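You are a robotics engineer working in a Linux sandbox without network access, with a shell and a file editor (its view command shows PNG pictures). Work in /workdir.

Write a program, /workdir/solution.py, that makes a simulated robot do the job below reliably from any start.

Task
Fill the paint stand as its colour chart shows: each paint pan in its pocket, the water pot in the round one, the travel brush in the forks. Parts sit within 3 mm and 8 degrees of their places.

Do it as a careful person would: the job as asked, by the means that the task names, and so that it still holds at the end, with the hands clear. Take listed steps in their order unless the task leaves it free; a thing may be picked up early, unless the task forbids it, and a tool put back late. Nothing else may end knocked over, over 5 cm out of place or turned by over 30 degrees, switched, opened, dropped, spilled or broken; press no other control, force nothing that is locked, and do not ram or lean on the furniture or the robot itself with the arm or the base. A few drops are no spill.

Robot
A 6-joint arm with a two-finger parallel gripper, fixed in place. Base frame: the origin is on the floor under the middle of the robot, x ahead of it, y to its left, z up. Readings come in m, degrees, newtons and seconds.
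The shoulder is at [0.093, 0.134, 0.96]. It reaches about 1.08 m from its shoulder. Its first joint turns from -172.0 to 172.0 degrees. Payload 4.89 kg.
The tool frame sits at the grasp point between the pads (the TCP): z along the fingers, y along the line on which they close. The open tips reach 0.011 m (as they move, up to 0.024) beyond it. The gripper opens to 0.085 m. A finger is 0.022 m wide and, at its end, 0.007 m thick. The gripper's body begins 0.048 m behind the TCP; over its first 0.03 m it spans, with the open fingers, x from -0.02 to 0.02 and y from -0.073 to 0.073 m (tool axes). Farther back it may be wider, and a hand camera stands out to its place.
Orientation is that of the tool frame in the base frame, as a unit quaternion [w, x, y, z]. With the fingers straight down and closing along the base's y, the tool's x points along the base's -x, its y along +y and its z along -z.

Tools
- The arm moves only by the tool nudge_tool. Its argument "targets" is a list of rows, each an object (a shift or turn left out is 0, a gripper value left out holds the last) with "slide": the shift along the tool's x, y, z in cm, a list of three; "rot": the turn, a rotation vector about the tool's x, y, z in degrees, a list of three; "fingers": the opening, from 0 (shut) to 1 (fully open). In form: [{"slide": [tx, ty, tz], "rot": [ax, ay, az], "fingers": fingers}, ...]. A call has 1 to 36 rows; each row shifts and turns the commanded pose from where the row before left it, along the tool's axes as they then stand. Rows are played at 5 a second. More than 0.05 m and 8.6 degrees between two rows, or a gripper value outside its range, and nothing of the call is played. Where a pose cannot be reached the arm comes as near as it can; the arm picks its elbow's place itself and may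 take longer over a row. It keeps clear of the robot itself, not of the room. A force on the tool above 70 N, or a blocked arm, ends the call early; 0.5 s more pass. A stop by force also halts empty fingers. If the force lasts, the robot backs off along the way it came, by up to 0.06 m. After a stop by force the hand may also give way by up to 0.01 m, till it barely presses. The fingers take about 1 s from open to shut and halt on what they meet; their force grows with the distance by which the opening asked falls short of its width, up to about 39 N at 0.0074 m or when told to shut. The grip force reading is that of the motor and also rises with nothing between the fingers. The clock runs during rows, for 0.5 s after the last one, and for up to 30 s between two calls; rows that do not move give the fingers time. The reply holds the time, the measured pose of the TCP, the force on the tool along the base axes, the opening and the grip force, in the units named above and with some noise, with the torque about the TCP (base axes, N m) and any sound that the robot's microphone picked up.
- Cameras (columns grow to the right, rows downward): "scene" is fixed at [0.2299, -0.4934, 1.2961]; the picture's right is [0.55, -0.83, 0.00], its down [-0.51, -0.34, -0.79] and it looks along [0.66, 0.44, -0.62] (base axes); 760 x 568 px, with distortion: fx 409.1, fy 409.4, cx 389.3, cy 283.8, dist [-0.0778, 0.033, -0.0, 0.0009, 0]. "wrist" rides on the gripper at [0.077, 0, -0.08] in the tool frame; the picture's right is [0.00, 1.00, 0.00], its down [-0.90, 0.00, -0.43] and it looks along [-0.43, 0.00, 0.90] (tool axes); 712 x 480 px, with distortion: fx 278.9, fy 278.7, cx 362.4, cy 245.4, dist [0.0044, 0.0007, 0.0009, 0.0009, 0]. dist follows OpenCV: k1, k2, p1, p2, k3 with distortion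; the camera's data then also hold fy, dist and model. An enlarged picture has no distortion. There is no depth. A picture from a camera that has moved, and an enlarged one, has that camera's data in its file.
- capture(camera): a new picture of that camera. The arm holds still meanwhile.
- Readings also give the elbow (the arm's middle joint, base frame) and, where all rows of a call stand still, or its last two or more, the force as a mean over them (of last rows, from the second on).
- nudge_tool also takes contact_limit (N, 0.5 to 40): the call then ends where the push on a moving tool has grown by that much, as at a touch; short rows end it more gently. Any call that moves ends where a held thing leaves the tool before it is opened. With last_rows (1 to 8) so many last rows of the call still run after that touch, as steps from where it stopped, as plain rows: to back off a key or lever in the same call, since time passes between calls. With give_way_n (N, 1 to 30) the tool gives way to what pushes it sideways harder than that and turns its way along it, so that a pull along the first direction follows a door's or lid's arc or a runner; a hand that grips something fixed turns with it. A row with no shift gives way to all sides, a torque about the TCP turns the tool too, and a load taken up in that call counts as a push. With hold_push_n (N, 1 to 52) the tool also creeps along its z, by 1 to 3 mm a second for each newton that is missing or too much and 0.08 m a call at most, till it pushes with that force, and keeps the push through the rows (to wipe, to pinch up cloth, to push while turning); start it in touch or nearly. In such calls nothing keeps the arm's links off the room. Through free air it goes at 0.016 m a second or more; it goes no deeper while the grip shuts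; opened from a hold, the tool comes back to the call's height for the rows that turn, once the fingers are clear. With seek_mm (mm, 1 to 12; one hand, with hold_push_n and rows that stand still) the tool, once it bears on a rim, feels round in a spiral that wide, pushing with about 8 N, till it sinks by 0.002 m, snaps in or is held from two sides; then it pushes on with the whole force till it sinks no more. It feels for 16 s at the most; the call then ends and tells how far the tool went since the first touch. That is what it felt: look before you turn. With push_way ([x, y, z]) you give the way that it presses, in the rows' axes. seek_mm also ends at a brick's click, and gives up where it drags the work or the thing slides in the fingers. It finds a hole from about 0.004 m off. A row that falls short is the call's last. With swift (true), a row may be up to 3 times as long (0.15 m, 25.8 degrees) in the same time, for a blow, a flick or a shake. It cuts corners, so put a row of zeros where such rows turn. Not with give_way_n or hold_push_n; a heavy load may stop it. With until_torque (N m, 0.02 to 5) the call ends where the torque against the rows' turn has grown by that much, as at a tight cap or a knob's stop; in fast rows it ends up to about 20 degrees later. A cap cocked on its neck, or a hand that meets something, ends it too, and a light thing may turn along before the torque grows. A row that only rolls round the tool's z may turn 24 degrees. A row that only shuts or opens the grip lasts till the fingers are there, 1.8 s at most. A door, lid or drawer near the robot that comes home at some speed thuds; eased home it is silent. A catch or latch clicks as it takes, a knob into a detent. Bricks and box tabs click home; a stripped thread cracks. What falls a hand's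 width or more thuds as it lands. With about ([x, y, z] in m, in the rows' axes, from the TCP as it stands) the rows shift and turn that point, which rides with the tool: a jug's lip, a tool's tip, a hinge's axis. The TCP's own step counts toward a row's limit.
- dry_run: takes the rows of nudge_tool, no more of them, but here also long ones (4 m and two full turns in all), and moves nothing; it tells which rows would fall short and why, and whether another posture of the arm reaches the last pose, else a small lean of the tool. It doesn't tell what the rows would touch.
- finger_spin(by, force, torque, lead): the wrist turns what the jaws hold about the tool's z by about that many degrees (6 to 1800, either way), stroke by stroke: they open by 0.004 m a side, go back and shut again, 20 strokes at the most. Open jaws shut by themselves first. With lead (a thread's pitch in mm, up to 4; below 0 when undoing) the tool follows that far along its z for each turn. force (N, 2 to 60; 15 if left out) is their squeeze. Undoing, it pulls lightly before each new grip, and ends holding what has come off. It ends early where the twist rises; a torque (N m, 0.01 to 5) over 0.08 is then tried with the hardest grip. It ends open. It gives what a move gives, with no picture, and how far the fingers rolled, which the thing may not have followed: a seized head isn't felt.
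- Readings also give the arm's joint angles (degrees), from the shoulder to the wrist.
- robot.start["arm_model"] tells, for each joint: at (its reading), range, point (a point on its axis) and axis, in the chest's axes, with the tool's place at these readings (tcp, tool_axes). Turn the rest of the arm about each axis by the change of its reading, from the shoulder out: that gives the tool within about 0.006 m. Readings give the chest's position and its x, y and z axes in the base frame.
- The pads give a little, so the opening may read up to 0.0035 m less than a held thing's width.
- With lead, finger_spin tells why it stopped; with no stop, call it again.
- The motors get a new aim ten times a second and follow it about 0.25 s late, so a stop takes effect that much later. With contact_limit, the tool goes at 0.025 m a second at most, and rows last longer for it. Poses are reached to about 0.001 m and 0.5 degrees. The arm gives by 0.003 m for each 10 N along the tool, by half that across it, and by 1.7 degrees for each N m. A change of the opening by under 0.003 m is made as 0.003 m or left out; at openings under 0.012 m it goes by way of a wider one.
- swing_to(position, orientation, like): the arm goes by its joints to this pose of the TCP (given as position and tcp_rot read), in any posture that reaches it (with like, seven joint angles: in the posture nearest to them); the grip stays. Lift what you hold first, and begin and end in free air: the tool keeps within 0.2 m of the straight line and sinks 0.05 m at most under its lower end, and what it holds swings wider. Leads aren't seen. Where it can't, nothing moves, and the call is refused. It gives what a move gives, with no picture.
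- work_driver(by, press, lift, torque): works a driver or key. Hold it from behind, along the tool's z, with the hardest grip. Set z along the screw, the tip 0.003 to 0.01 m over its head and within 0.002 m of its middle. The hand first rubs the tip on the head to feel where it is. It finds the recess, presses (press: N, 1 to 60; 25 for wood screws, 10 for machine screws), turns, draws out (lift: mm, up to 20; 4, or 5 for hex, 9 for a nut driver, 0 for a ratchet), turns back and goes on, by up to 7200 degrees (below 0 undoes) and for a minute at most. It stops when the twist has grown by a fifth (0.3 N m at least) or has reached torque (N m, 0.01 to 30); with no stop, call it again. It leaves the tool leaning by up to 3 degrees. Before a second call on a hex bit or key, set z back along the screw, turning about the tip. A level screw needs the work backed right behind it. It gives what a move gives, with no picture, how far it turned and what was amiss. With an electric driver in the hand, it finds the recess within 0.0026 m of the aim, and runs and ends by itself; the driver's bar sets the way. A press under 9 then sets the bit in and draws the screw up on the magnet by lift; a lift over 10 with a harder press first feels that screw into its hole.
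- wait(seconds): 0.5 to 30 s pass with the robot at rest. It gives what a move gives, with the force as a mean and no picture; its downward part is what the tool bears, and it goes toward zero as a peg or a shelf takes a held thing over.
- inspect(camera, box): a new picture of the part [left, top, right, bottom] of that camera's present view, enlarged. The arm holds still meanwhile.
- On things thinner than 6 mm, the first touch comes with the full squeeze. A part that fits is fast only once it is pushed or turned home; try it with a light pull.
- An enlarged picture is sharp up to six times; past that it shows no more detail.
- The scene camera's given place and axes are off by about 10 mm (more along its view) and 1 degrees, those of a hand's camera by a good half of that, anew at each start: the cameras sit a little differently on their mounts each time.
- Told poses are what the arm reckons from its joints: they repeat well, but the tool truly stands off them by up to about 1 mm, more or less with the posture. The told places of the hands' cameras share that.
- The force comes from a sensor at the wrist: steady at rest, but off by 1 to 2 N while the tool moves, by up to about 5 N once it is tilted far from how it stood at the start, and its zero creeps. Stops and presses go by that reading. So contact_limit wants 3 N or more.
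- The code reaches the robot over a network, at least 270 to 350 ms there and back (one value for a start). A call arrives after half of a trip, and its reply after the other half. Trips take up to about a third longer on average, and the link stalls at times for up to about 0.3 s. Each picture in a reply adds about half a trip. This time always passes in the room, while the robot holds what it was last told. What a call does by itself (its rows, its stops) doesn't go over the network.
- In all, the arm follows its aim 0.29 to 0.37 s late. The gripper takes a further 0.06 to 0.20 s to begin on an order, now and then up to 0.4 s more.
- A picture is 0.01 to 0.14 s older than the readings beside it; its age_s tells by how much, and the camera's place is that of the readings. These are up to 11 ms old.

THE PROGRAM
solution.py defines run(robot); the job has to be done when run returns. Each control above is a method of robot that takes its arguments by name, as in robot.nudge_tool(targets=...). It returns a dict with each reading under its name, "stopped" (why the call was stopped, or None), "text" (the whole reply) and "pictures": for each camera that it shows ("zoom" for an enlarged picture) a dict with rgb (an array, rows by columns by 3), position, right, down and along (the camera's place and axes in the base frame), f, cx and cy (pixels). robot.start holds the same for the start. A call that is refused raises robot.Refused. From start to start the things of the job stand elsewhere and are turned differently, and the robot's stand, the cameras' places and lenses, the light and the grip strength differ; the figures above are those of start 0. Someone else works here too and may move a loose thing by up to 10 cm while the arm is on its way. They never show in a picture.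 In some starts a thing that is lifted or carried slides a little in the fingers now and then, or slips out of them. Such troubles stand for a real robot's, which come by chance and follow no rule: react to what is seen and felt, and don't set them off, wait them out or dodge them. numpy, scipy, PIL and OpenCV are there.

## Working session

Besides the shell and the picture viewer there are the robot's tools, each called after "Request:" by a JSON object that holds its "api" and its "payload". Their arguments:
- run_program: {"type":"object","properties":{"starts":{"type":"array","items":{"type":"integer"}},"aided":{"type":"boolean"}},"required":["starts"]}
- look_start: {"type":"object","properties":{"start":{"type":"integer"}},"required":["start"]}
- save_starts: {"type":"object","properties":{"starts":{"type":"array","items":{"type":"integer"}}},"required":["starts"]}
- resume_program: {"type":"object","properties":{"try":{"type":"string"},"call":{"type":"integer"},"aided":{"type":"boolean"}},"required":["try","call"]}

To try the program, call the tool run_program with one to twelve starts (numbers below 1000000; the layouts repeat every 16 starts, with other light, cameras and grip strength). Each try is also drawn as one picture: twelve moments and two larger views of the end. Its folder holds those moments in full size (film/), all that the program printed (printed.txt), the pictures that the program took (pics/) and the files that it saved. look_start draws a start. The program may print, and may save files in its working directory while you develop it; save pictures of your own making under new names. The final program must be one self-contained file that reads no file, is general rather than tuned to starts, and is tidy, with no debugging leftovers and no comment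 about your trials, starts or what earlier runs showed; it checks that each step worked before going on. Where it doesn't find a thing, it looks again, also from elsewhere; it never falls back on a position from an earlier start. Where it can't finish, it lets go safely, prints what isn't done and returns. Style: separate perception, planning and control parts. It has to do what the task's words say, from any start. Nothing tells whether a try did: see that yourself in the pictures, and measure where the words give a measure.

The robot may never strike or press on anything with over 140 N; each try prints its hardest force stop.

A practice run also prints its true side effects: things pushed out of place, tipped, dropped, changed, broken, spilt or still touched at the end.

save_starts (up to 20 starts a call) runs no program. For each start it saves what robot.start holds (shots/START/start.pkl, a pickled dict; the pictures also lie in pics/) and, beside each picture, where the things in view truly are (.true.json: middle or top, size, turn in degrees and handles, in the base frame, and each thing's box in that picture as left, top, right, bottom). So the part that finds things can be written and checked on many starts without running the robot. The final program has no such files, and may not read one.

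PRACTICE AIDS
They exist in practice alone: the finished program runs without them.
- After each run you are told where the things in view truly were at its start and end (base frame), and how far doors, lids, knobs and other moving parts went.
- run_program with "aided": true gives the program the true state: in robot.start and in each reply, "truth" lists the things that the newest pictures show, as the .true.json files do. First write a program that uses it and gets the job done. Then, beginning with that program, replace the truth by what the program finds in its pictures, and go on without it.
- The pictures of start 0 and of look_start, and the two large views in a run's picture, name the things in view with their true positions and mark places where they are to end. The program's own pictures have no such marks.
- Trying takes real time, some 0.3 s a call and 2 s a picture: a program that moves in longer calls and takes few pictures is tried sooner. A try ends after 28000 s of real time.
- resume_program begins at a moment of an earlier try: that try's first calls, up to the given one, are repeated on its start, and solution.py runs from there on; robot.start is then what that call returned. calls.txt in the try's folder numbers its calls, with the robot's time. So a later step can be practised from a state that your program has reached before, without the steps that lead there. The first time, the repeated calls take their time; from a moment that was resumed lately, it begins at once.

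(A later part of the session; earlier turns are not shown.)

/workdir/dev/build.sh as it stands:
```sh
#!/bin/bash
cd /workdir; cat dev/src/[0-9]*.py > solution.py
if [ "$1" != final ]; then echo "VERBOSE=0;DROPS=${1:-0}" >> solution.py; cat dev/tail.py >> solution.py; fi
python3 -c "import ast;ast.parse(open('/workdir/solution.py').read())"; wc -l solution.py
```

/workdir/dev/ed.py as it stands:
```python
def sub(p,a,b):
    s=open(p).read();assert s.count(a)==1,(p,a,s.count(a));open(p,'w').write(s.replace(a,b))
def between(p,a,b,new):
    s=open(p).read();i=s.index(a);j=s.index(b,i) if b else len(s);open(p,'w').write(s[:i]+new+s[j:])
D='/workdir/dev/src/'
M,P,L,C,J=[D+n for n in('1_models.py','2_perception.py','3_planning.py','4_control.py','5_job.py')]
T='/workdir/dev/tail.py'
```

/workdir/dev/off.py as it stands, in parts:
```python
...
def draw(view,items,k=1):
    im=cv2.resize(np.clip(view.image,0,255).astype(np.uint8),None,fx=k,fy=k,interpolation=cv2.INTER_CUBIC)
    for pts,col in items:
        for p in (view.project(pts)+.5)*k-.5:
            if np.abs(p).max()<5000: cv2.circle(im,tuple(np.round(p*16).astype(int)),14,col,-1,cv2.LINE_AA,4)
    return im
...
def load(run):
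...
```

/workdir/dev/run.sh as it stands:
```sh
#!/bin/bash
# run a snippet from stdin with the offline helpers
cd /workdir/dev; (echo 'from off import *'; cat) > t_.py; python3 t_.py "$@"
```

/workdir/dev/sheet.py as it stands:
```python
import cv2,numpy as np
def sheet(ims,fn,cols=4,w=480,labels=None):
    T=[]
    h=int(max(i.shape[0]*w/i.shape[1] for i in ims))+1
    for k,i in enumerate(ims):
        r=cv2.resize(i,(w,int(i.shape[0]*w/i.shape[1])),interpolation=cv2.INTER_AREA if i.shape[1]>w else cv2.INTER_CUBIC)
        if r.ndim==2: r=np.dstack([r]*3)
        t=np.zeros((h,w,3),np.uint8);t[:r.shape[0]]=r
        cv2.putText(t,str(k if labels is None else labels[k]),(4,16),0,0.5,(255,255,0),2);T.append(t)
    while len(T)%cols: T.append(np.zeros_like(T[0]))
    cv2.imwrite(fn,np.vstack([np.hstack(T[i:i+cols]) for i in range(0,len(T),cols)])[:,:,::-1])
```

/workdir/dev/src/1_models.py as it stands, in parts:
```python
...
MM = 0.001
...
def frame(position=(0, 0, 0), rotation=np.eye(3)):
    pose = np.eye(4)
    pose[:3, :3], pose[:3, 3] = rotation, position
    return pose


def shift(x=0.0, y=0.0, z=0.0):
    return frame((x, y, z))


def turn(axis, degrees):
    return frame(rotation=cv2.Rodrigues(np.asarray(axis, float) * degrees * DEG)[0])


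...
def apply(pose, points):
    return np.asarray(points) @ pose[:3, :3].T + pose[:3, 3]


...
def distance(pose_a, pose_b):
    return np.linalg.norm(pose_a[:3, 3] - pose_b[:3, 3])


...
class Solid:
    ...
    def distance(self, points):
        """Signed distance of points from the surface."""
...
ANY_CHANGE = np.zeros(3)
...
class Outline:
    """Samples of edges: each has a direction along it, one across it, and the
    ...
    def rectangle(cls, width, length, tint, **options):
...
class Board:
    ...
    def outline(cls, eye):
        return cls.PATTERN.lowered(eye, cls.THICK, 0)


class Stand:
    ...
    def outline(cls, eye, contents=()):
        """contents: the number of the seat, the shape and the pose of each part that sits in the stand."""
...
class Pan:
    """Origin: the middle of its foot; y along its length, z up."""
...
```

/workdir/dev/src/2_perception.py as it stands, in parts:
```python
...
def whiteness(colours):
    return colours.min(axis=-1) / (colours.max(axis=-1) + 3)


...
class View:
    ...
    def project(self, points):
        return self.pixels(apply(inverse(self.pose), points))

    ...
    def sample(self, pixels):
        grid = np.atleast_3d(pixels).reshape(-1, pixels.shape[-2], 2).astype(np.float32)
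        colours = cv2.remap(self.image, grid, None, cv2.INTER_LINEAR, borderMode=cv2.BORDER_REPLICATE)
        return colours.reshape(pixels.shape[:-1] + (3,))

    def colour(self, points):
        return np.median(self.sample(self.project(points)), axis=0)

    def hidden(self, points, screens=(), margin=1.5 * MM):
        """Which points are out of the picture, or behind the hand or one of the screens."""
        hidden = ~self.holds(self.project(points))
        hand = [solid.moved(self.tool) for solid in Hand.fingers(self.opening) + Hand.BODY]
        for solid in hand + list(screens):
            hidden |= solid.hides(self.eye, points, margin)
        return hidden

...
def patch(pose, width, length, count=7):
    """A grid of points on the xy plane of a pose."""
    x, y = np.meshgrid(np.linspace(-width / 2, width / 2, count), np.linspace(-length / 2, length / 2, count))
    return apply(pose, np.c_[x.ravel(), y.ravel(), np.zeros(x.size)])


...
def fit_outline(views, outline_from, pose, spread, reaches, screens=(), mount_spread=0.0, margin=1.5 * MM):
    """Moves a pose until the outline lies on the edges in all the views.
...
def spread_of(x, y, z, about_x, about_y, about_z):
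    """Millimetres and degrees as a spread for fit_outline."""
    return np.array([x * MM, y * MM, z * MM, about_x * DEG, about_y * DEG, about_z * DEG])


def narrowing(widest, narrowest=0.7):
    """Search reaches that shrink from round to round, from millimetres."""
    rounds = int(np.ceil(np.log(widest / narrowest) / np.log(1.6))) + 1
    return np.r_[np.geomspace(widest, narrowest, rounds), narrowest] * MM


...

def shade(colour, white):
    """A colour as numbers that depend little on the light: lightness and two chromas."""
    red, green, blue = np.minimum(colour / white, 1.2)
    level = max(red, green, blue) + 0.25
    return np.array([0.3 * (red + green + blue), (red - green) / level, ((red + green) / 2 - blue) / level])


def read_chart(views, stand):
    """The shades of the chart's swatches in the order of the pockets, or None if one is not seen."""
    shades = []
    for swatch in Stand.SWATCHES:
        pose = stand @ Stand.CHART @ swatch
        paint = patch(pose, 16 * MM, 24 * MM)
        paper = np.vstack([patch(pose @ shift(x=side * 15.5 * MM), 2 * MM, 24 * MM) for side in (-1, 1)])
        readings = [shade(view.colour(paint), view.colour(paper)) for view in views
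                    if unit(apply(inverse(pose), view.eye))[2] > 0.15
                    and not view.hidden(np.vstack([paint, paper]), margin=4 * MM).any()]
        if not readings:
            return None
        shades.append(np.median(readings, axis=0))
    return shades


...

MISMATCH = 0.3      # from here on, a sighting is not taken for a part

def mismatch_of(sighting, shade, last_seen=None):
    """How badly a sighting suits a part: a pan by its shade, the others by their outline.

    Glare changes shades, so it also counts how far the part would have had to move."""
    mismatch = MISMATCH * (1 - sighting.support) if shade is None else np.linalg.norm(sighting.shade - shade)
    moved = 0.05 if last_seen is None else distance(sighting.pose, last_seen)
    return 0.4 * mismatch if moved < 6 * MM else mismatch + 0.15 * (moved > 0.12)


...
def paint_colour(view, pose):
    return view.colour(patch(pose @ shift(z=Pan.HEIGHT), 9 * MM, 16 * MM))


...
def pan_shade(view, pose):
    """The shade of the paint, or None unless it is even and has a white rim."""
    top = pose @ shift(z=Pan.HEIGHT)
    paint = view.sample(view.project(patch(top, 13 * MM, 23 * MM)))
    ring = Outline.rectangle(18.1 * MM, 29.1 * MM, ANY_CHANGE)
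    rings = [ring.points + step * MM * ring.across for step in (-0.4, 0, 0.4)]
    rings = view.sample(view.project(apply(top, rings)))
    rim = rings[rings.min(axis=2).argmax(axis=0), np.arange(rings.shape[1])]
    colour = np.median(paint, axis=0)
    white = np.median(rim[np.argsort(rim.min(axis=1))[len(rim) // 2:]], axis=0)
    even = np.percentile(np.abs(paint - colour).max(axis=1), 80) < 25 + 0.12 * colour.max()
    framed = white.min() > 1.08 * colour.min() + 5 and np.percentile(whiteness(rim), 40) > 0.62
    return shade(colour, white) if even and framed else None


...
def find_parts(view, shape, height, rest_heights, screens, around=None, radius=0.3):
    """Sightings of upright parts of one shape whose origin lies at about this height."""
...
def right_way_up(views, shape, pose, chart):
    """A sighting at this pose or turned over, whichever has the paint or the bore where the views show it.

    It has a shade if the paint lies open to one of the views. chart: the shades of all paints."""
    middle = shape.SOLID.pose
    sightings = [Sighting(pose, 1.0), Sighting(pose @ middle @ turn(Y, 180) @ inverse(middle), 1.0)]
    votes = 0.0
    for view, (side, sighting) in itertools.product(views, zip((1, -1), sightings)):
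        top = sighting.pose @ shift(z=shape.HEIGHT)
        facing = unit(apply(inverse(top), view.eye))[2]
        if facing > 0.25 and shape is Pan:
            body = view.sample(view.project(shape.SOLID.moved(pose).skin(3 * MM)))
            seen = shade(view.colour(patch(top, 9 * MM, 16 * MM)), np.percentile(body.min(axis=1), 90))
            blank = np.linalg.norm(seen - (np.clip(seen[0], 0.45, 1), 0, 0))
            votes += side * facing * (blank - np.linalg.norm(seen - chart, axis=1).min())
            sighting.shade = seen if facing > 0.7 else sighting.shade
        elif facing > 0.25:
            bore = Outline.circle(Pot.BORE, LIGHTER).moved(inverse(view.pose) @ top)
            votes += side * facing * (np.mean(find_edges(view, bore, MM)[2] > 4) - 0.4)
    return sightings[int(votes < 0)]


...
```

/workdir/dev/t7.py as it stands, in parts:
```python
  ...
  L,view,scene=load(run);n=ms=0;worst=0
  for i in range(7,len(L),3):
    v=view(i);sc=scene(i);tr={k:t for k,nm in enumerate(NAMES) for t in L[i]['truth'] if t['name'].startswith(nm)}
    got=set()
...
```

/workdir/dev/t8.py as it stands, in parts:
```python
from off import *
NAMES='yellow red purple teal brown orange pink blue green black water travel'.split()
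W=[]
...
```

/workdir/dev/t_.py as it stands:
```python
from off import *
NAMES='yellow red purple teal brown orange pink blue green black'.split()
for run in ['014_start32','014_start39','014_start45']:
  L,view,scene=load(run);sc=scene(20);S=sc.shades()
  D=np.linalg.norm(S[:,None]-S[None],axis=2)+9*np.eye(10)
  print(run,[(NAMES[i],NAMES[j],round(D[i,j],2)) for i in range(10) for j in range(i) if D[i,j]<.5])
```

```bash
cd /workdir/dev; cat off.py; cat > t9.py <<'E'
from off import *
import pickle,glob,os
NAMES='yellow red purple teal brown orange pink blue green black water travel'.split()
out=[]
g=globals()
import off
for run in sys.argv[2:]:
  L,view,scene=load(run)
  rec=[]
  G=pan_shade.__globals__;old=G['shade']
  G['shade']=lambda c,w:np.r_[c,w]
  vs=[view(i) for i in range(1,7)]
  for v in vs: v.pose=v.told@L[8]['err']
  chart=np.array(read_chart(vs,scene(8).stand))
  for i in range(7,len(L)):
    if L[i]['scene'].get('load') and i%3: continue
    v=view(i);sc=scene(i)
    for k,nm in enumerate(NAMES[:10]):
      for t in L[i]['truth']:
        if t['name'].startswith(nm) and t['tilt']<3 and t['centre'][2]<.774:
          pose=frame(np.array(t['centre'])-Z*.0062)@turn(Z,t['yaw'])
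          if v.hidden(patch(pose@shift(z=.013),.022,.033),[sc.chart()]+[p.solid for p in sc.parts[10:] if p.pose is not None]).any() or np.linalg.norm(v.eye-pose[:3,3])>.36: continue
          fit=fit_outline([v],partial(Pan.paint_outline,paint_colour(v,pose)),pose,spread_of(9,9,15,0,0,8),narrowing(2.5,.8),[sc.chart()],margin=0.)
          if fit.support<.75: continue
          sh=pan_shade(v,fit.pose)
          if sh is not None: rec.append(np.r_[sh,k,t['centre'][2]>.7715,i])
  G['shade']=old
  out.append((run,chart,np.array(rec)))
pickle.dump(out,open(sys.argv[1],'wb'))
E
(python3 t9.py /tmp/s1.pkl 014_start32 014_start35 014_start37 014_start38 014_start39 014_start40 013_start17 013_start18 & python3 t9.py /tmp/s2.pkl 014_start41 014_start42 014_start43 014_start45 014_start46 014_start47 013_start20 013_start28; wait) 2>&1 | tail
```

```text
"""offline helpers"""
import sys,glob,pickle,json,time,numpy as np,cv2
sys.path.insert(0,'/workdir/dev')
from sheet import sheet
src=''.join(open(f).read() for f in sorted(glob.glob('/workdir/dev/src/[0-9]*.py')))
import types
S=types.ModuleType('S');sys.modules['S']=S;exec(compile(src,'sol','exec'),S.__dict__)
globals().update({k:v for k,v in S.__dict__.items() if not k.startswith('__')})
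NOM=frame((0.077,0,-0.08),np.array([[0,1,0],[-0.9028,0,-0.4301],[-0.4301,0,0.9028]]).T)
def mkview(pic,opening=0.085,err=np.eye(4)): return View(pic,camera_pose(pic)@inverse(NOM),opening,err,np.ones(3))
def draw(view,items,k=1):
    im=cv2.resize(np.clip(view.image,0,255).astype(np.uint8),None,fx=k,fy=k,interpolation=cv2.INTER_CUBIC)
    for pts,col in items:
        for p in (view.project(pts)+.5)*k-.5:
            if np.abs(p).max()<5000: cv2.circle(im,tuple(np.round(p*16).astype(int)),14,col,-1,cv2.LINE_AA,4)
    return im
def opts(view,fn,pose): return apply(pose,fn(apply(inverse(pose),view.eye)).points)
def show(p): return np.round(p[:3,3],4).tolist(),round(bearing(p[:3,0]),1),round(angle_between(p[:3,2],Z),1)
import os
def load(run):
    d=glob.glob(f'/workdir/runs/{run}*')[0]
    L=pickle.load(open(d+'/log.pkl','rb'));P=sorted(glob.glob(d+'/pics/*_zoom.png'),key=lambda f:int(os.path.basename(f).split('_')[0]))
    cast=[np.ones(3)]
    def view(i):
        e=L[i];t=e['told']
        pic=dict(rgb=cv2.imread(P[i])[...,::-1],f=e['focal'],cx=e['centre'][0],cy=e['centre'][1],position=t[:3,3],right=t[:3,0],down=t[:3,1],along=t[:3,2])
        return View(pic,e['tool'],e['opening'],e['err'],cast[0])
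    def scene(i):
        s=L[i]['scene'];sc=Scene();sc.set_stand(s['stand']);sc.table=s['table'];sc.boards=s['boards']
        for p,q in zip(sc.parts,s['parts']): p.pose=q['pose'];p.shade=q['shade'];p.seated=q['seated']
        return sc
    for i in range(7,12):
        p=scene(i+1).parts[10].pose
        if p is not None: cast[0]=colour_cast(view(i),p);break
    return L,view,scene
def save(im,name='/tmp/a.png'): cv2.imwrite(name,np.ascontiguousarray(im[...,::-1]).astype(np.uint8))
def grid(ims,c=2,w=640):
    ims=[cv2.resize(np.clip(i,0,255).astype(np.uint8),(w,int(w*481/712)),interpolation=cv2.INTER_AREA) for i in ims]
    ims+=[np.zeros_like(ims[0])]*(-len(ims)%c)
    return np.vstack([np.hstack(ims[k:k+c]) for k in range(0,len(ims),c)])
def edges_drawn(v,fn,pose,screens=(),reach=.6e-3,margin=1.5e-3,k=1):
    local=inverse(v.pose)@pose;o=fn(inverse(local)[:3,3]);o=o.where(~v.hidden(apply(pose,o.points),screens,margin))
    m=o.moved(local);e,n,s=find_edges(v,m,reach);px=v.pixels(m.points);miss=np.abs(np.sum((px-e)*n,1))*m.points[:,2]/v.focal
    ok=(s>0)&(miss<max(np.median(m.points[:,2])/v.focal,.33e-3));P=apply(pose,o.points)
    return draw(v,[(P[ok],(0,255,0)),(P[~ok],(255,0,0))],k)
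SH={'Pan':Pan,'Pot':Pot,'Brush':Brush}
def screens_of(L,i,sc):
    ld=L[i]['scene'].get('load');return sc.part_solids([p for p in sc.parts if p.seated])+([SH[ld[0]].SOLID.moved(L[i]['tool']@ld[1])] if ld else [])
def paper_of(L,view,scene):
    st=next(e['scene']['stand'] for e in L if e['scene'] and e['scene']['parts'][0]['shade'] is not None)
    err=next(e['err'] for e in L if not np.allclose(e['err'],np.eye(4)));cs=[]
    for i in range(1,7):
        v=view(i);v.pose=v.told@err
        for sw in Stand.SWATCHES:
            pose=st@Stand.CHART@sw;paper=np.vstack([patch(pose @ shift(x=side * 15.5 * MM), 2 * MM, 24 * MM) for side in (-1, 1)])
            if unit(apply(inverse(pose), v.eye))[2] > 0.15 and not v.hidden(paper,margin=4*MM).any(): cs.append(v.colour(paper))
    cs=np.array(cs);return np.median(cs/cs.mean(1,keepdims=True),axis=0),cs
```

```bash
cd /workdir/dev; cat > t10.py <<'E'
import pickle,numpy as np
NAMES='yellow red purple teal brown orange pink blue green black'.split()
D=pickle.load(open('/tmp/s1.pkl','rb'))+pickle.load(open('/tmp/s2.pkl','rb'))
def shade(r):
    r=np.minimum(r,1.2);red,green,blue=r.T;level=r.max(-1).T+.25
    return np.array([0.3*(red+green+blue),(red-green)/level,((red+green)/2-blue)/level]).T
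def ev(name,f):
    T=[];R=[];bad={};lo=[]
    for run,chart,rec in D:
        C=chart[:,:3]/chart[:,3:]
        for r in rec:
            d=f(r[:3]/r[3:6],C);k=int(r[6]);T.append(d[k]);o=np.delete(d,k).min();R.append(o-d[k]);lo.append(r[7])
            if o<d[k]: bad[NAMES[k],NAMES[d.argmin()],int(r[7])]=bad.get((NAMES[k],NAMES[d.argmin()],int(r[7])),0)+1
    T,R,lo=np.array(T),np.array(R),np.array(lo)>0
    print(name,len(T),'own',np.percentile(T,[50,90,99,100]).round(2),'margin',np.percentile(R,[0,1,5,50]).round(2),'loose margin',np.percentile(R[lo],[0,1,5,50]).round(2),bad)
ev('now',lambda c,C:np.linalg.norm(shade(C)-shade(c),axis=1))
for gam in (1,2.2):
 for pen in (0,.1,.2,.4):
  for gm in (.15,.3):
    def f(c,C):
        gs=np.linspace(0,gm if gam>1 else gm*1.5,7)
        return np.min([np.linalg.norm(shade((C**gam*(1-g)+g)**(1/gam))-shade(c),axis=1)+pen*g for g in gs],axis=0)
    ev(f'glare gam{gam} pen{pen} max{gm}',f)
E
python3 t10.py
```

```text
now 1930 own [0.05 0.12 0.24 0.51] margin [-0.39  0.04  0.16  0.28] loose margin [0.02 0.07 0.18 0.29] {('yellow', 'pink', 0): 1, ('orange', 'pink', 0): 2, ('orange', 'yellow', 0): 3, ('red', 'pink', 0): 5}
glare gam1 pen0 max0.15 1930 own [0.03 0.06 0.12 0.34] margin [-0.2   0.11  0.18  0.27] loose margin [0.02 0.14 0.19 0.27] {('orange', 'pink', 0): 1, ('orange', 'yellow', 0): 1, ('red', 'pink', 0): 2}
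glare gam1 pen0 max0.3 1930 own [0.03 0.06 0.11 0.24] margin [-0.03  0.07  0.12  0.26] loose margin [0.02 0.08 0.13 0.26] {('orange', 'pink', 0): 1, ('red', 'pink', 0): 1}
glare gam1 pen0.1 max0.15 1930 own [0.04 0.07 0.14 0.36] margin [-0.22  0.11  0.19  0.28] loose margin [0.03 0.14 0.19 0.28] {('orange', 'pink', 0): 1, ('orange', 'yellow', 0): 2, ('red', 'pink', 0): 2}
glare gam1 pen0.1 max0.3 1930 own [0.04 0.07 0.12 0.25] margin [-0.07  0.1   0.15  0.27] loose margin [0.04 0.12 0.15 0.27] {('orange', 'pink', 0): 1, ('red', 'pink', 0): 1}
glare gam1 pen0.2 max0.15 1930 own [0.04 0.08 0.16 0.38] margin [-0.24  0.1   0.19  0.28] loose margin [0.04 0.15 0.2  0.29] {('orange', 'pink', 0): 1, ('orange', 'yellow', 0): 2, ('red', 'pink', 0): 2}
glare gam1 pen0.2 max0.3 1930 own [0.04 0.08 0.15 0.29] margin [-0.11  0.12  0.17  0.27] loose margin [0.04 0.14 0.19 0.28] {('orange', 'pink', 0): 1, ('red', 'pink', 0): 2}
glare gam1 pen0.4 max0.15 1930 own [0.05 0.1  0.19 0.43] margin [-0.29  0.08  0.18  0.29] loose margin [0.03 0.12 0.19 0.3 ] {('orange', 'pink', 0): 1, ('orange', 'yellow', 0): 2, ('red', 'pink', 0): 2}
glare gam1 pen0.4 max0.3 1930 own [0.05 0.1  0.19 0.38] margin [-0.2   0.08  0.18  0.28] loose margin [0.03 0.12 0.19 0.29] {('orange', 'pink', 0): 1, ('orange', 'yellow', 0): 2, ('red', 'pink', 0): 2}
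glare gam2.2 pen0 max0.15 1930 own [0.04 0.07 0.12 0.27] margin [-0.13  0.09  0.16  0.24] loose margin [0.02 0.11 0.17 0.25] {('orange', 'pink', 0): 1, ('orange', 'yellow', 0): 1, ('red', 'pink', 0): 2}
glare gam2.2 pen0 max0.3 1930 own [0.04 0.07 0.12 0.24] margin [-0.01  0.06  0.1   0.24] loose margin [0.02 0.06 0.1  0.24] {('purple', 'blue', 0): 1, ('red', 'pink', 0): 1, ('pink', 'red', 0): 1}
glare gam2.2 pen0.1 max0.15 1930 own [0.04 0.07 0.13 0.28] margin [-0.14  0.09  0.17  0.25] loose margin [0.02 0.12 0.18 0.26] {('orange', 'pink', 0): 1, ('orange', 'yellow', 0): 1, ('red', 'pink', 0): 2}
glare gam2.2 pen0.1 max0.3 1930 own [0.05 0.08 0.13 0.24] margin [-0.04  0.07  0.12  0.24] loose margin [0.02 0.09 0.13 0.25] {('red', 'pink', 0): 1}
glare gam2.2 pen0.2 max0.15 1930 own [0.04 0.07 0.14 0.3 ] margin [-0.15  0.09  0.17  0.25] loose margin [0.02 0.12 0.18 0.26] {('orange', 'pink', 0): 1, ('orange', 'yellow', 0): 1, ('red', 'pink', 0): 2}
glare gam2.2 pen0.2 max0.3 1930 own [0.05 0.08 0.14 0.24] margin [-0.07  0.08  0.14  0.25] loose margin [0.02 0.1  0.15 0.25] {('red', 'pink', 0): 1}
glare gam2.2 pen0.4 max0.15 1930 own [0.04 0.08 0.17 0.33] margin [-0.18  0.09  0.18  0.26] loose margin [0.02 0.12 0.19 0.27] {('orange', 'pink', 0): 1, ('orange', 'yellow', 0): 1, ('red', 'pink', 0): 2}
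glare gam2.2 pen0.4 max0.3 1930 own [0.05 0.09 0.17 0.3 ] margin [-0.13  0.09  0.16  0.25] loose margin [0.02 0.12 0.18 0.26] {('orange', 'pink', 0): 1, ('red', 'pink', 0): 2}
```

```bash
cd /workdir/dev; ./run.sh <<'E'
ims=[]
for run,i,c in [('014_start32',10,[0.741,-0.072,0.775]),('014_start37',43,[0.755,0.038,0.788]),('014_start38',7,[0.574,-0.274,0.772]),('014_start38',16,[0.649,0.105,0.785]),('014_start38',31,[0.741,0.107,0.787]),('014_start38',37,[0.772,0.108,0.785]),('014_start38',52,[0.712,0.055,0.787]),('014_start45',37,[0.836,-0.102,0.787]),('014_start47',37,[0.812,0.028,0.787])]:
  L,view,scene=load(run);v=view(i);sc=scene(i)
  for s in find_parts(v,Pan,sc.table+.016,partial(sc.rest_heights,Pan),[sc.chart()]):
    if np.linalg.norm(s.pose[:2,3]-c[:2])<.006:
            top=s.pose@shift(z=.013)
            paint = v.sample(v.project(patch(top, 13 * MM, 23 * MM)));colour=np.median(paint,axis=0)
            ring = Outline.rectangle(18.1 * MM, 29.1 * MM, ANY_CHANGE)
            rings = v.sample(v.project(apply(top,[ring.points + step * MM * ring.across for step in (-0.4, 0, 0.4)])))
            rim = rings[rings.min(axis=2).argmax(axis=0), np.arange(rings.shape[1])]
            print(run,i,bool(L[i]['scene'].get('load')),'rim',np.percentile(rim.min(axis=1), [25,50,75]).round(),colour.round(),np.percentile(whiteness(rim),[15,40,75]).round(2))
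            p=v.project(top[None,:3,3])[0];r=int(.04*v.focal/np.linalg.norm(v.eye-top[:3,3]))
            ims.append(cv2.resize(cv2.getRectSubPix(draw(v,[(apply(top,ring.points),(255,0,0))]),(2*r,2*r),tuple(p)),(190,190)))
while len(ims)%5: ims.append(ims[0]*0)
cv2.imwrite('/tmp/a.png',np.vstack([np.hstack(ims[k:k+5]) for k in range(0,len(ims),5)])[...,::-1])
E
```

```text
014_start32 10 True rim [ 78. 121. 181.] [131.  87.  56.] [0.75 0.83 0.97]
014_start37 43 True rim [ 94. 160. 194.] [43. 32. 27.] [0.9  0.93 0.95]
014_start38 7 False rim [119. 145. 158.] [184. 152. 122.] [0.54 0.67 0.72]
014_start38 16 True rim [ 94. 155. 238.] [89. 74. 31.] [0.82 0.94 0.97]
014_start38 31 True rim [105. 174. 241.] [35. 61. 63.] [0.94 0.95 0.97]
014_start38 37 True rim [ 89. 132. 223.] [41. 31. 27.] [0.9  0.95 0.97]
014_start38 52 True rim [ 94. 155. 223.] [30. 37. 61.] [0.88 0.93 0.95]
014_start45 37 True rim [ 63. 142. 180.] [35. 25. 21.] [0.84 0.93 0.96]
014_start47 37 True rim [ 90. 145. 188.] [130.  74.  35.] [0.77 0.83 0.97]
```

View /tmp/a.png

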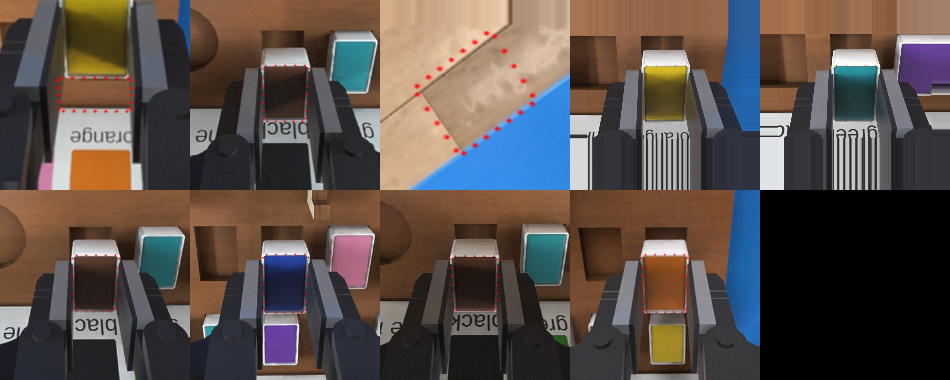

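```bash
cd /workdir/dev; python3 - <<'E'
from ed import *
sub(P,"np.percentile(whiteness(rim), 40) > 0.62","np.percentile(whiteness(rim), 40) > 0.72")
between(P,"def shade(colour, white):","def read_chart",'''def tone(shades):
    """Shades (colours as shares of white) in numbers that depend little on the light: lightness and two chromas."""
    red, green, blue = np.minimum(shades, 1.2).T
    level = np.max([red, green, blue], axis=0) + 0.25
    return np.array([0.3 * (red + green + blue), (red - green) / level, ((red + green) / 2 - blue) / level]).T


def shade_gap(seen, printed):
    """How far a paint is from a swatch, allowing for glare that may veil the paint."""
    glare = np.linspace(0, 0.45, 7)
    veiled = printed + glare[:, None] * (1 - printed)
    return np.min(np.linalg.norm(tone(veiled) - tone(seen), axis=1) + 0.2 * glare)


''')
sub(P,"shade(view.colour(paint), view.colour(paper))","view.colour(paint) / view.colour(paper)")
sub(P,"MISMATCH = 0.3 ","MISMATCH = 0.26")
sub(P,'''    Glare changes shades, so it also counts how far the part would have had to move."""
    mismatch = MISMATCH * (1 - sighting.support) if shade is None else np.linalg.norm(sighting.shade - shade)
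    moved = 0.05 if last_seen is None else distance(sighting.pose, last_seen)
    return 0.4 * mismatch if moved < 6 * MM else mismatch + 0.15 * (moved > 0.12)
''','''    It also counts how far the part would have had to move."""
    mismatch = MISMATCH * (1 - sighting.support) if shade is None else shade_gap(sighting.shade, shade)
    moved = 0.05 if last_seen is None else distance(sighting.pose, last_seen)
    return 0.5 * mismatch if moved < 6 * MM else mismatch + 0.1 * (moved > 0.12)
''')
sub(P,"return shade(colour, white) if even and framed else None","return colour / white if even and framed else None")
sub(P,'''            seen = shade(view.colour(patch(top, 9 * MM, 16 * MM)), np.percentile(body.min(axis=1), 90))
            blank = np.linalg.norm(seen - (np.clip(seen[0], 0.45, 1), 0, 0))
            votes += side * facing * (blank - np.linalg.norm(seen - chart, axis=1).min())
''','''            seen = view.colour(patch(top, 9 * MM, 16 * MM)) / np.percentile(body.min(axis=1), 90)
            blank = np.linalg.norm(tone(seen) - (np.clip(tone(seen)[0], 0.45, 1), 0, 0))
            votes += side * facing * (blank - np.linalg.norm(tone(seen) - tone(chart), axis=1).min())
''')
sub('off.py',"        for p,q in zip(sc.parts,s['parts']): p.pose=q['pose'];p.shade=q['shade'];p.seated=q['seated']\n",
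"        for p,q,c in zip(sc.parts,s['parts'],chart+[None]*2): p.pose=q['pose'];p.shade=c;p.seated=q['seated']\n")
sub('off.py',"    def scene(i):\n","    vs=[view(i) for i in range(1,7)]\n    for v in vs: v.pose=v.told@L[8]['err']\n    chart=read_chart(vs,L[8]['scene']['stand'])\n    def scene(i):\n")
sub('t7.py',"    v=view(i);sc=scene(i);tr","    if L[i]['scene'].get('load'): continue\n    v=view(i);sc=scene(i);tr")
sub('t7.py',"range(7,len(L),3)","range(7,len(L))")
E
grep -n "shade" src/*.py | grep -v "^src/2" ; (python3 t7.py 014_start32 014_start35 014_start37 014_start38 014_start41 > /tmp/o1 2>&1 & python3 t7.py 014_start39 014_start40 014_start45 014_start47 014_start42 > /tmp/o2 2>&1; wait); cat /tmp/o1 /tmp/o2
```

```text
src/3_planning.py:75:    shade: np.ndarray = None
src/3_planning.py:142:    def shades(self):
src/3_planning.py:143:        return np.array([pan.shade for pan in self.pans()])
src/5_job.py:51:        shades = None if stand is None else read_chart(views, stand)
src/5_job.py:52:        if shades is None:
src/5_job.py:56:        for part, shade in zip(self.scene.parts, shades):
src/5_job.py:57:            part.shade = shade
src/5_job.py:103:        mismatch = np.array([[mismatch_of(sighting, part.shade, part.pose) for sighting in sightings]
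src/5_job.py:142:                    else see_fallen_white(views, shape, middle, scene.shades(), scene.screens(part)))
src/5_job.py:145:        if sighting.shade is not None:
src/5_job.py:146:            part = min(scene.pans(), key=lambda pan: mismatch_of(sighting, pan.shade))
src/5_job.py:198:        if sighting and mismatch_of(sighting, part.shade) < MISMATCH:
FALSE 014_start32 65 brown [ 0.884 -0.047  0.79 ] 0.06 0.77 [0.858, -0.041, 0.77]
014_start32 seen 88 missed 0 worst mismatch 0.11 cast [1.04 1.   0.95]
miss 014_start35 19 black 21
FALSE 014_start35 70 pink [0.835 0.006 0.771] 0.11 1.0 [0.818, 0.056, 0.77]
014_start35 seen 77 missed 1 worst mismatch 0.16 cast [1.03 1.01 0.96]
014_start37 seen 105 missed 0 worst mismatch 0.14 cast [0.99 1.01 1.  ]
014_start38 seen 96 missed 0 worst mismatch 0.1 cast [0.98 1.   1.02]
014_start41 seen 139 missed 0 worst mismatch 0.2 cast [1.05 1.02 0.93]
FALSE 014_start39 28 pink [ 0.851 -0.048  0.771] 0.12 0.92 [0.698, -0.246, 0.772]
FALSE 014_start39 68 pink [ 0.851 -0.048  0.771] 0.11 1.0 [0.831, 0.0, 0.77]
014_start39 seen 86 missed 0 worst mismatch 0.22 cast [1.05 1.   0.95]
014_start40 seen 85 missed 0 worst mismatch 0.07 cast [0.99 1.01 1.  ]
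FALSE 014_start45 73 pink [ 0.924 -0.073  0.771] 0.12 1.0 [0.91, -0.024, 0.77]
014_start45 seen 88 missed 0 worst mismatch 0.16 cast [1.03 1.   0.97]
014_start47 seen 85 missed 0 worst mismatch 0.1 cast [0.99 0.99 1.02]
FALSE 014_start42 11 black [ 0.845 -0.386  0.771] 0.14 0.82 [0.914, 0.163, 0.772]
FALSE 014_start42 77 pink [0.946 0.039 0.755] 0.14 0.8 [0.937, 0.027, 0.77]
FALSE 014_start42 77 blue [1.099 0.297 0.771] 0.17 0.88 [0.906, 0.025, 0.77]
014_start42 seen 119 missed 0 worst mismatch 0.16 cast [1.01 1.   0.99]
```

```bash
cd /workdir/dev; ./run.sh <<'E'
ims=[]
for run,i,c in [('014_start32',65,[0.884,-0.047,0.79]),('014_start42',11,[0.845,-0.386,0.771]),('014_start42',77,[0.946,0.039,0.755]),('014_start42',77,[1.099,0.297,0.771]),('014_start39',28,[0.851,-0.048,0.771])]:
  L,view,scene=load(run);v=view(i);sc=scene(i)
  for s in find_parts(v,Pan,sc.table+.016,partial(sc.rest_heights,Pan),[sc.chart()]):
    if np.linalg.norm(s.pose[:2,3]-c[:2])<.006:
            top=s.pose@shift(z=.013)
            paint = v.sample(v.project(patch(top, 13 * MM, 23 * MM)));colour=np.median(paint,axis=0)
            ring = Outline.rectangle(18.1 * MM, 29.1 * MM, ANY_CHANGE)
            rings = v.sample(v.project(apply(top,[ring.points + step * MM * ring.across for step in (-0.4, 0, 0.4)])))
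            rim = rings[rings.min(axis=2).argmax(axis=0), np.arange(rings.shape[1])]
            print(run,i,bool(L[i]['scene'].get('load')),'rim',np.percentile(rim.min(axis=1), [25,50,75]).round(),colour.round(),np.percentile(whiteness(rim),[15,40,75]).round(2),s.support)
            p=v.project(top[None,:3,3])[0];r=int(.05*v.focal/np.linalg.norm(v.eye-top[:3,3]))
            ims.append(cv2.resize(cv2.getRectSubPix(draw(v,[(apply(top,ring.points),(255,0,0))]),(2*r,2*r),tuple(p)),(190,190)))
while len(ims)%5: ims.append(ims[0]*0)
cv2.imwrite('/tmp/a.png',np.vstack([np.hstack(ims[k:k+5]) for k in range(0,len(ims),5)])[...,::-1])
E
```

```text
014_start32 65 False rim [ 55. 120. 155.] [92. 61. 40.] [0.42 0.81 0.94] 0.7692307692307693
014_start42 11 False rim [109. 139. 181.] [84. 84. 81.] [0.88 0.94 0.95] 0.8166666666666667
014_start42 77 False rim [159. 163. 176.] [215. 136. 168.] [0.78 0.81 0.86] 0.8
014_start42 77 False rim [123. 152. 165.] [ 54.  96. 142.] [0.69 0.9  0.95] 0.8833333333333333
014_start39 28 False rim [168. 181. 211.] [196. 122. 134.] [0.9  0.93 0.95] 0.92
```

View /tmp/a.png

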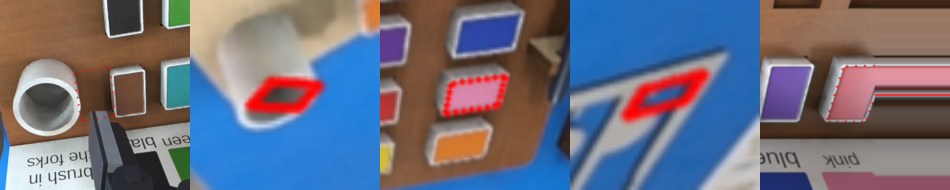

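```bash
cd /workdir/dev; python3 - <<'E'
from ed import *
sub(P,'''    """How badly a sighting suits a part: a pan by its shade, the others by their outline.

    It also counts how far the part would have had to move."""
    mismatch = MISMATCH * (1 - sighting.support) if shade is None else shade_gap(sighting.shade, shade)
''','''    """How badly a sighting suits a part: by its outline, its shade, and how far it would have had to move."""
    mismatch = MISMATCH * (1 - sighting.support) + (0 if shade is None else shade_gap(sighting.shade, shade))
''')
E
python3 t6.py 013_start17 013_start18 013_start20 013_start28 014_start41 2>&1 | tail -30; ./build.sh 3
```

```text
start28 180 water spots [] 45
     start28 192 travel true [] got None
     start28 198 travel true [] got None
     start28 203 travel true [] got None
     start28 210 travel true [] got None
     start28 215 travel true [] got None
     start28 219 travel true [] got None
     start28 225 travel true [] got None
     start28 230 travel true [] got None
     start28 234 travel true [] got None
     start28 241 travel true [] got None
     start28 244 travel true [] got None
     start28 251 travel true [(-90.0, 7)] got ([0.1, 0.7, 0.8], 0, False)
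     start28 256 travel true [(4.0, 8)] got ([-1.7, 0.1, 0.1], 0, False)
start28 268 water spots [[2, -7, -5]] 45
start28 272 water spots [[-10, -1, -5]] 45
start28 279 water spots [[4, 0, -5], [-219, -35, -5]] 45
start28 286 water spots [[211, 172, -5], [247, 278, -5], [232, 212, -5], [-1, 1, -5], [247, 226, -5]] 45
start28 290 water spots [[1, -2, -5], [271, 57, -5], [313, 58, -5]] 45
     start28 293 water true [(-52.0, 45)] got ([-0.2, -0.3, 0.7], 45, False)
start28 295 water spots [[9, -2, -14]] 0
     start28 298 water true [(-118.0, 0)] got ([0.1, -0.2, 0.5], 1, False)
start41 21 purple spots [[-7, 0, -7]] 0
     start41 24 purple true [(164.0, 0)] got ([-0.2, 0.1, 0.7], 1, 'purple')
start41 32 teal spots [] 0
     start41 35 teal true [(-146.0, 0)] got ([-0.0, 0.5, 0.9], 1, 'teal')
start41 43 brown spots [] 0
start41 53 brown spots [[252, 374, -4], [239, 309, -4], [219, 269, -4], [253, 322, -4]] 0
start41 60 brown spots [[-12, -4, -4]] 0
     start41 63 brown true [(-94.0, 0)] got ([0.7, -0.3, 0.8], 2, 'orange')
2251 solution.py
```

```bash
cd /workdir/dev; cat t6.py; python3 t6.py 013_start17 013_start18 013_start20 013_start28 014_start41 2>&1 | grep "true \[(" 
```

```text
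from off import *
NAMES='yellow red purple teal brown orange pink blue green black water travel'.split()
for run in sys.argv[1:]:
  L,view,scene=load(run)
  for i,e in enumerate(L):
    for n in e['notes']:
      if n[0]!='examine': continue
      k=n[1];sc=scene(i);part=sc.parts[k];g=apply(n[2][0],part.shape.SOLID.pose[:3,3])
      tr=[t for t in e['truth'] or [] if t['name'].startswith(NAMES[k]) and np.linalg.norm(np.array(t['centre'])-g)<.025]
      views=[view(j) for j in range(i-2,i+1)]
      if not all(v.holds(v.project(g[None]))[0] for v in views): continue
      if k!=11:
        v=view(i-3)
        if np.linalg.norm(v.eye-n[3])<1e-4:
          part.pose=None;sp=white_spots(v,sc.table,[sc.chart()]+sc.part_solids(),sc.paints())
          t=[t for t in L[i-3]['truth'] if t['name'].startswith(NAMES[k])]
          print(run[4:],i-3,NAMES[k],'spots',[np.round((s-(t[0]['centre'] if t else 0))*1e3).astype(int).tolist() for s in sp],t and t[0]['tilt'])
        if not tr: continue
      s=see_fallen_brush(views,n[2][0],n[3],sc.screens(part)) if k==11 else see_fallen_white(views,part.shape,g,sc.shades(),sc.screens(part))
      c=s and apply(s.pose,part.shape.SOLID.pose[:3,3])
      print('    ',run[4:],i,NAMES[k],'true',[(t['yaw'],t['tilt']) for t in tr],'got',s and (np.round((c-(tr[0]['centre'] if tr else 0))*1e3,1).tolist(),round(angle_between(s.pose[:3,2],Z)),s.shade is not None and NAMES[np.linalg.norm(sc.shades()-s.shade,axis=1).argmin()]),flush=True)
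     start17 23 purple true [(155.0, 180)] got ([0.5, -0.6, -0.6], 178, False)
     start17 31 purple true [(155.0, 180)] got ([0.5, -0.6, -0.5], 178, False)
     start17 49 purple true [(155.0, 180)] got ([0.6, -0.6, -0.7], 178, False)
     start17 60 purple true [(155.0, 180)] got ([0.4, -0.7, -0.6], 178, False)
     start17 64 purple true [(155.0, 180)] got ([0.4, -0.7, -0.5], 178, False)
     start17 69 purple true [(155.0, 89)] got ([0.7, -0.6, -0.9], 88, False)
     start17 74 purple true [(155.0, 0)] got ([0.4, -0.0, 0.6], 2, 'purple')
     start17 79 purple true [(157.0, 0)] got ([0.1, -0.7, 0.5], 1, 'purple')
     start17 99 orange true [(48.0, 0)] got ([-0.2, -0.9, 0.7], 1, 'yellow')
     start17 115 blue true [(111.0, 0)] got ([0.3, -0.5, 0.3], 1, 'blue')
     start17 139 travel true [(-90.0, 6)] got ([0.3, 0.2, -0.6], 0, False)
     start17 144 travel true [(-89.0, 9)] got ([0.1, 0.4, -1.4], 0, False)
     start18 13 yellow true [(-133.0, 0)] got ([1.1, -0.3, 1.8], 2, 'yellow')
     start18 24 purple true [(-76.0, 0)] got ([0.7, 0.3, 1.4], 4, 'purple')
     start18 44 pink true [(-59.0, 89)] got ([0.5, -0.3, 1.5], 89, False)
     start18 49 pink true [(-58.0, 0)] got ([0.1, 0.2, 1.7], 2, 'pink')
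     start18 54 pink true [(-58.0, 89)] got ([-0.2, -0.1, 0.7], 88, False)
     start18 75 red true [(160.0, 0)] got ([0.0, -0.3, 1.8], 2, 'orange')
     start18 108 water true [(-104.0, 90)] got ([0.4, -0.4, 0.2], 90, False)
     start18 119 travel true [(-16.0, 15)] got ([-1.0, -0.0, -0.1], 0, False)
     start20 23 red true [(0.0, 0)] got ([0.6, -0.3, 1.6], 2, 'red')
     start20 38 pink true [(168.0, 89)] got ([-0.0, -1.2, 1.4], 88, False)
     start20 43 pink true [(168.0, 0)] got ([0.1, -0.5, 1.9], 1, 'pink')
     start20 48 pink true [(168.0, 0)] got ([0.6, -1.2, 1.9], 1, 'pink')
     start20 63 green true [(-100.0, 0)] got ([0.7, -1.2, 1.8], 2, 'green')
     start20 68 green true [(-100.0, 0)] got ([0.6, -1.3, 1.8], 1, 'green')
     start20 83 orange true [(-97.0, 0)] got ([0.6, -1.2, 1.6], 2, 'orange')
     start20 104 water true [(-69.0, 0)] got ([-0.3, -0.6, 1.4], 0, False)
     start20 114 travel true [(-58.0, 3)] got ([0.2, 0.7, 0.1], 0, False)
     start20 127 yellow true [(96.0, 18)] got ([-0.2, -0.2, 0.9], 17, 'yellow')
     start20 131 yellow true [(96.0, 18)] got ([-0.2, -0.2, 0.8], 20, 'yellow')
     start20 135 yellow true [(96.0, 18)] got ([-0.2, -0.2, 0.9], 20, 'yellow')
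     start28 23 purple true [(-61.0, 89)] got ([-0.2, -0.3, 0.4], 89, False)
     start28 28 purple true [(-31.0, 0)] got ([0.1, 0.1, 1.5], 3, 'purple')
     start28 38 yellow true [(76.0, 180)] got ([-0.2, 0.1, 0.6], 180, False)
     start28 47 yellow true [(106.0, 180)] got ([-0.5, 0.0, -0.2], 172, False)
     start28 52 yellow true [(165.0, 89)] got ([0.4, -0.3, 0.4], 88, False)
     start28 57 yellow true [(165.0, 89)] got ([-0.0, -0.2, 0.2], 88, False)
     start28 62 yellow true [(165.0, 0)] got ([-0.4, -0.1, 1.2], 2, 'yellow')
     start28 67 yellow true [(-134.0, 85)] got ([-0.4, -0.4, -0.6], 85, 'yellow')
     start28 73 red true [(-59.0, 89)] got ([-0.1, -0.2, 0.9], 88, False)
     start28 78 red true [(31.0, 89)] got ([-0.2, -0.2, 0.7], 90, False)
     start28 83 red true [(-31.0, 0)] got ([-0.1, -0.0, 1.4], 3, 'orange')
     start28 132 water true [(-51.0, 45)] got ([0.1, -0.0, 0.4], 45, False)
     start28 141 water true [(-51.0, 45)] got ([0.0, 0.0, 0.4], 44, False)
     start28 251 travel true [(-90.0, 7)] got ([0.1, 0.7, 0.8], 0, False)
     start28 256 travel true [(4.0, 8)] got ([-1.7, 0.1, 0.1], 0, False)
     start28 293 water true [(-52.0, 45)] got ([-0.2, -0.3, 0.7], 45, False)
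     start28 298 water true [(-118.0, 0)] got ([0.1, -0.2, 0.5], 1, False)
     start41 24 purple true [(164.0, 0)] got ([-0.2, 0.1, 0.7], 1, 'purple')
     start41 35 teal true [(-146.0, 0)] got ([-0.0, 0.5, 0.9], 1, 'teal')
     start41 63 brown true [(-94.0, 0)] got ([0.7, -0.3, 0.8], 2, 'orange')
```

```bash
cd /workdir/dev; sed -i 's/NAMES\[np.linalg.norm(sc.shades()-s.shade,axis=1).argmin()\]/(NAMES[np.argmin([shade_gap(s.shade,c) for c in sc.shades()])],np.sort([shade_gap(s.shade,c) for c in sc.shades()])[:2].round(2).tolist())/' t6.py; python3 t6.py 013_start17 013_start18 013_start20 013_start28 014_start41 2>&1 | grep "true \[(" | grep -v False | awk '{print $1,$2,$3,$(NF-2),$(NF-1),$NF}'
```

```text
start17 74 purple ('purple', [0.1, 0.33]))
start17 79 purple ('purple', [0.06, 0.31]))
start17 99 orange ('orange', [0.17, 0.28]))
start17 115 blue ('blue', [0.09, 0.32]))
start18 13 yellow ('yellow', [0.13, 0.34]))
start18 24 purple ('purple', [0.06, 0.32]))
start18 49 pink ('pink', [0.18, 0.38]))
start18 75 red ('red', [0.13, 0.27]))
start20 23 red ('red', [0.04, 0.29]))
start20 43 pink ('pink', [0.09, 0.3]))
start20 48 pink ('pink', [0.16, 0.36]))
start20 63 green ('green', [0.03, 0.49]))
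start20 68 green ('green', [0.17, 0.5]))
start20 83 orange ('orange', [0.08, 0.3]))
start20 127 yellow ('yellow', [0.19, 0.42]))
start20 131 yellow ('yellow', [0.22, 0.47]))
start20 135 yellow ('yellow', [0.24, 0.49]))
start28 28 purple ('purple', [0.05, 0.3]))
start28 62 yellow ('yellow', [0.08, 0.33]))
start28 67 yellow ('yellow', [0.11, 0.26]))
start28 83 red ('red', [0.19, 0.3]))
start41 24 purple ('purple', [0.16, 0.34]))
start41 35 teal ('teal', [0.21, 0.48]))
start41 63 brown ('brown', [0.13, 0.21]))
```

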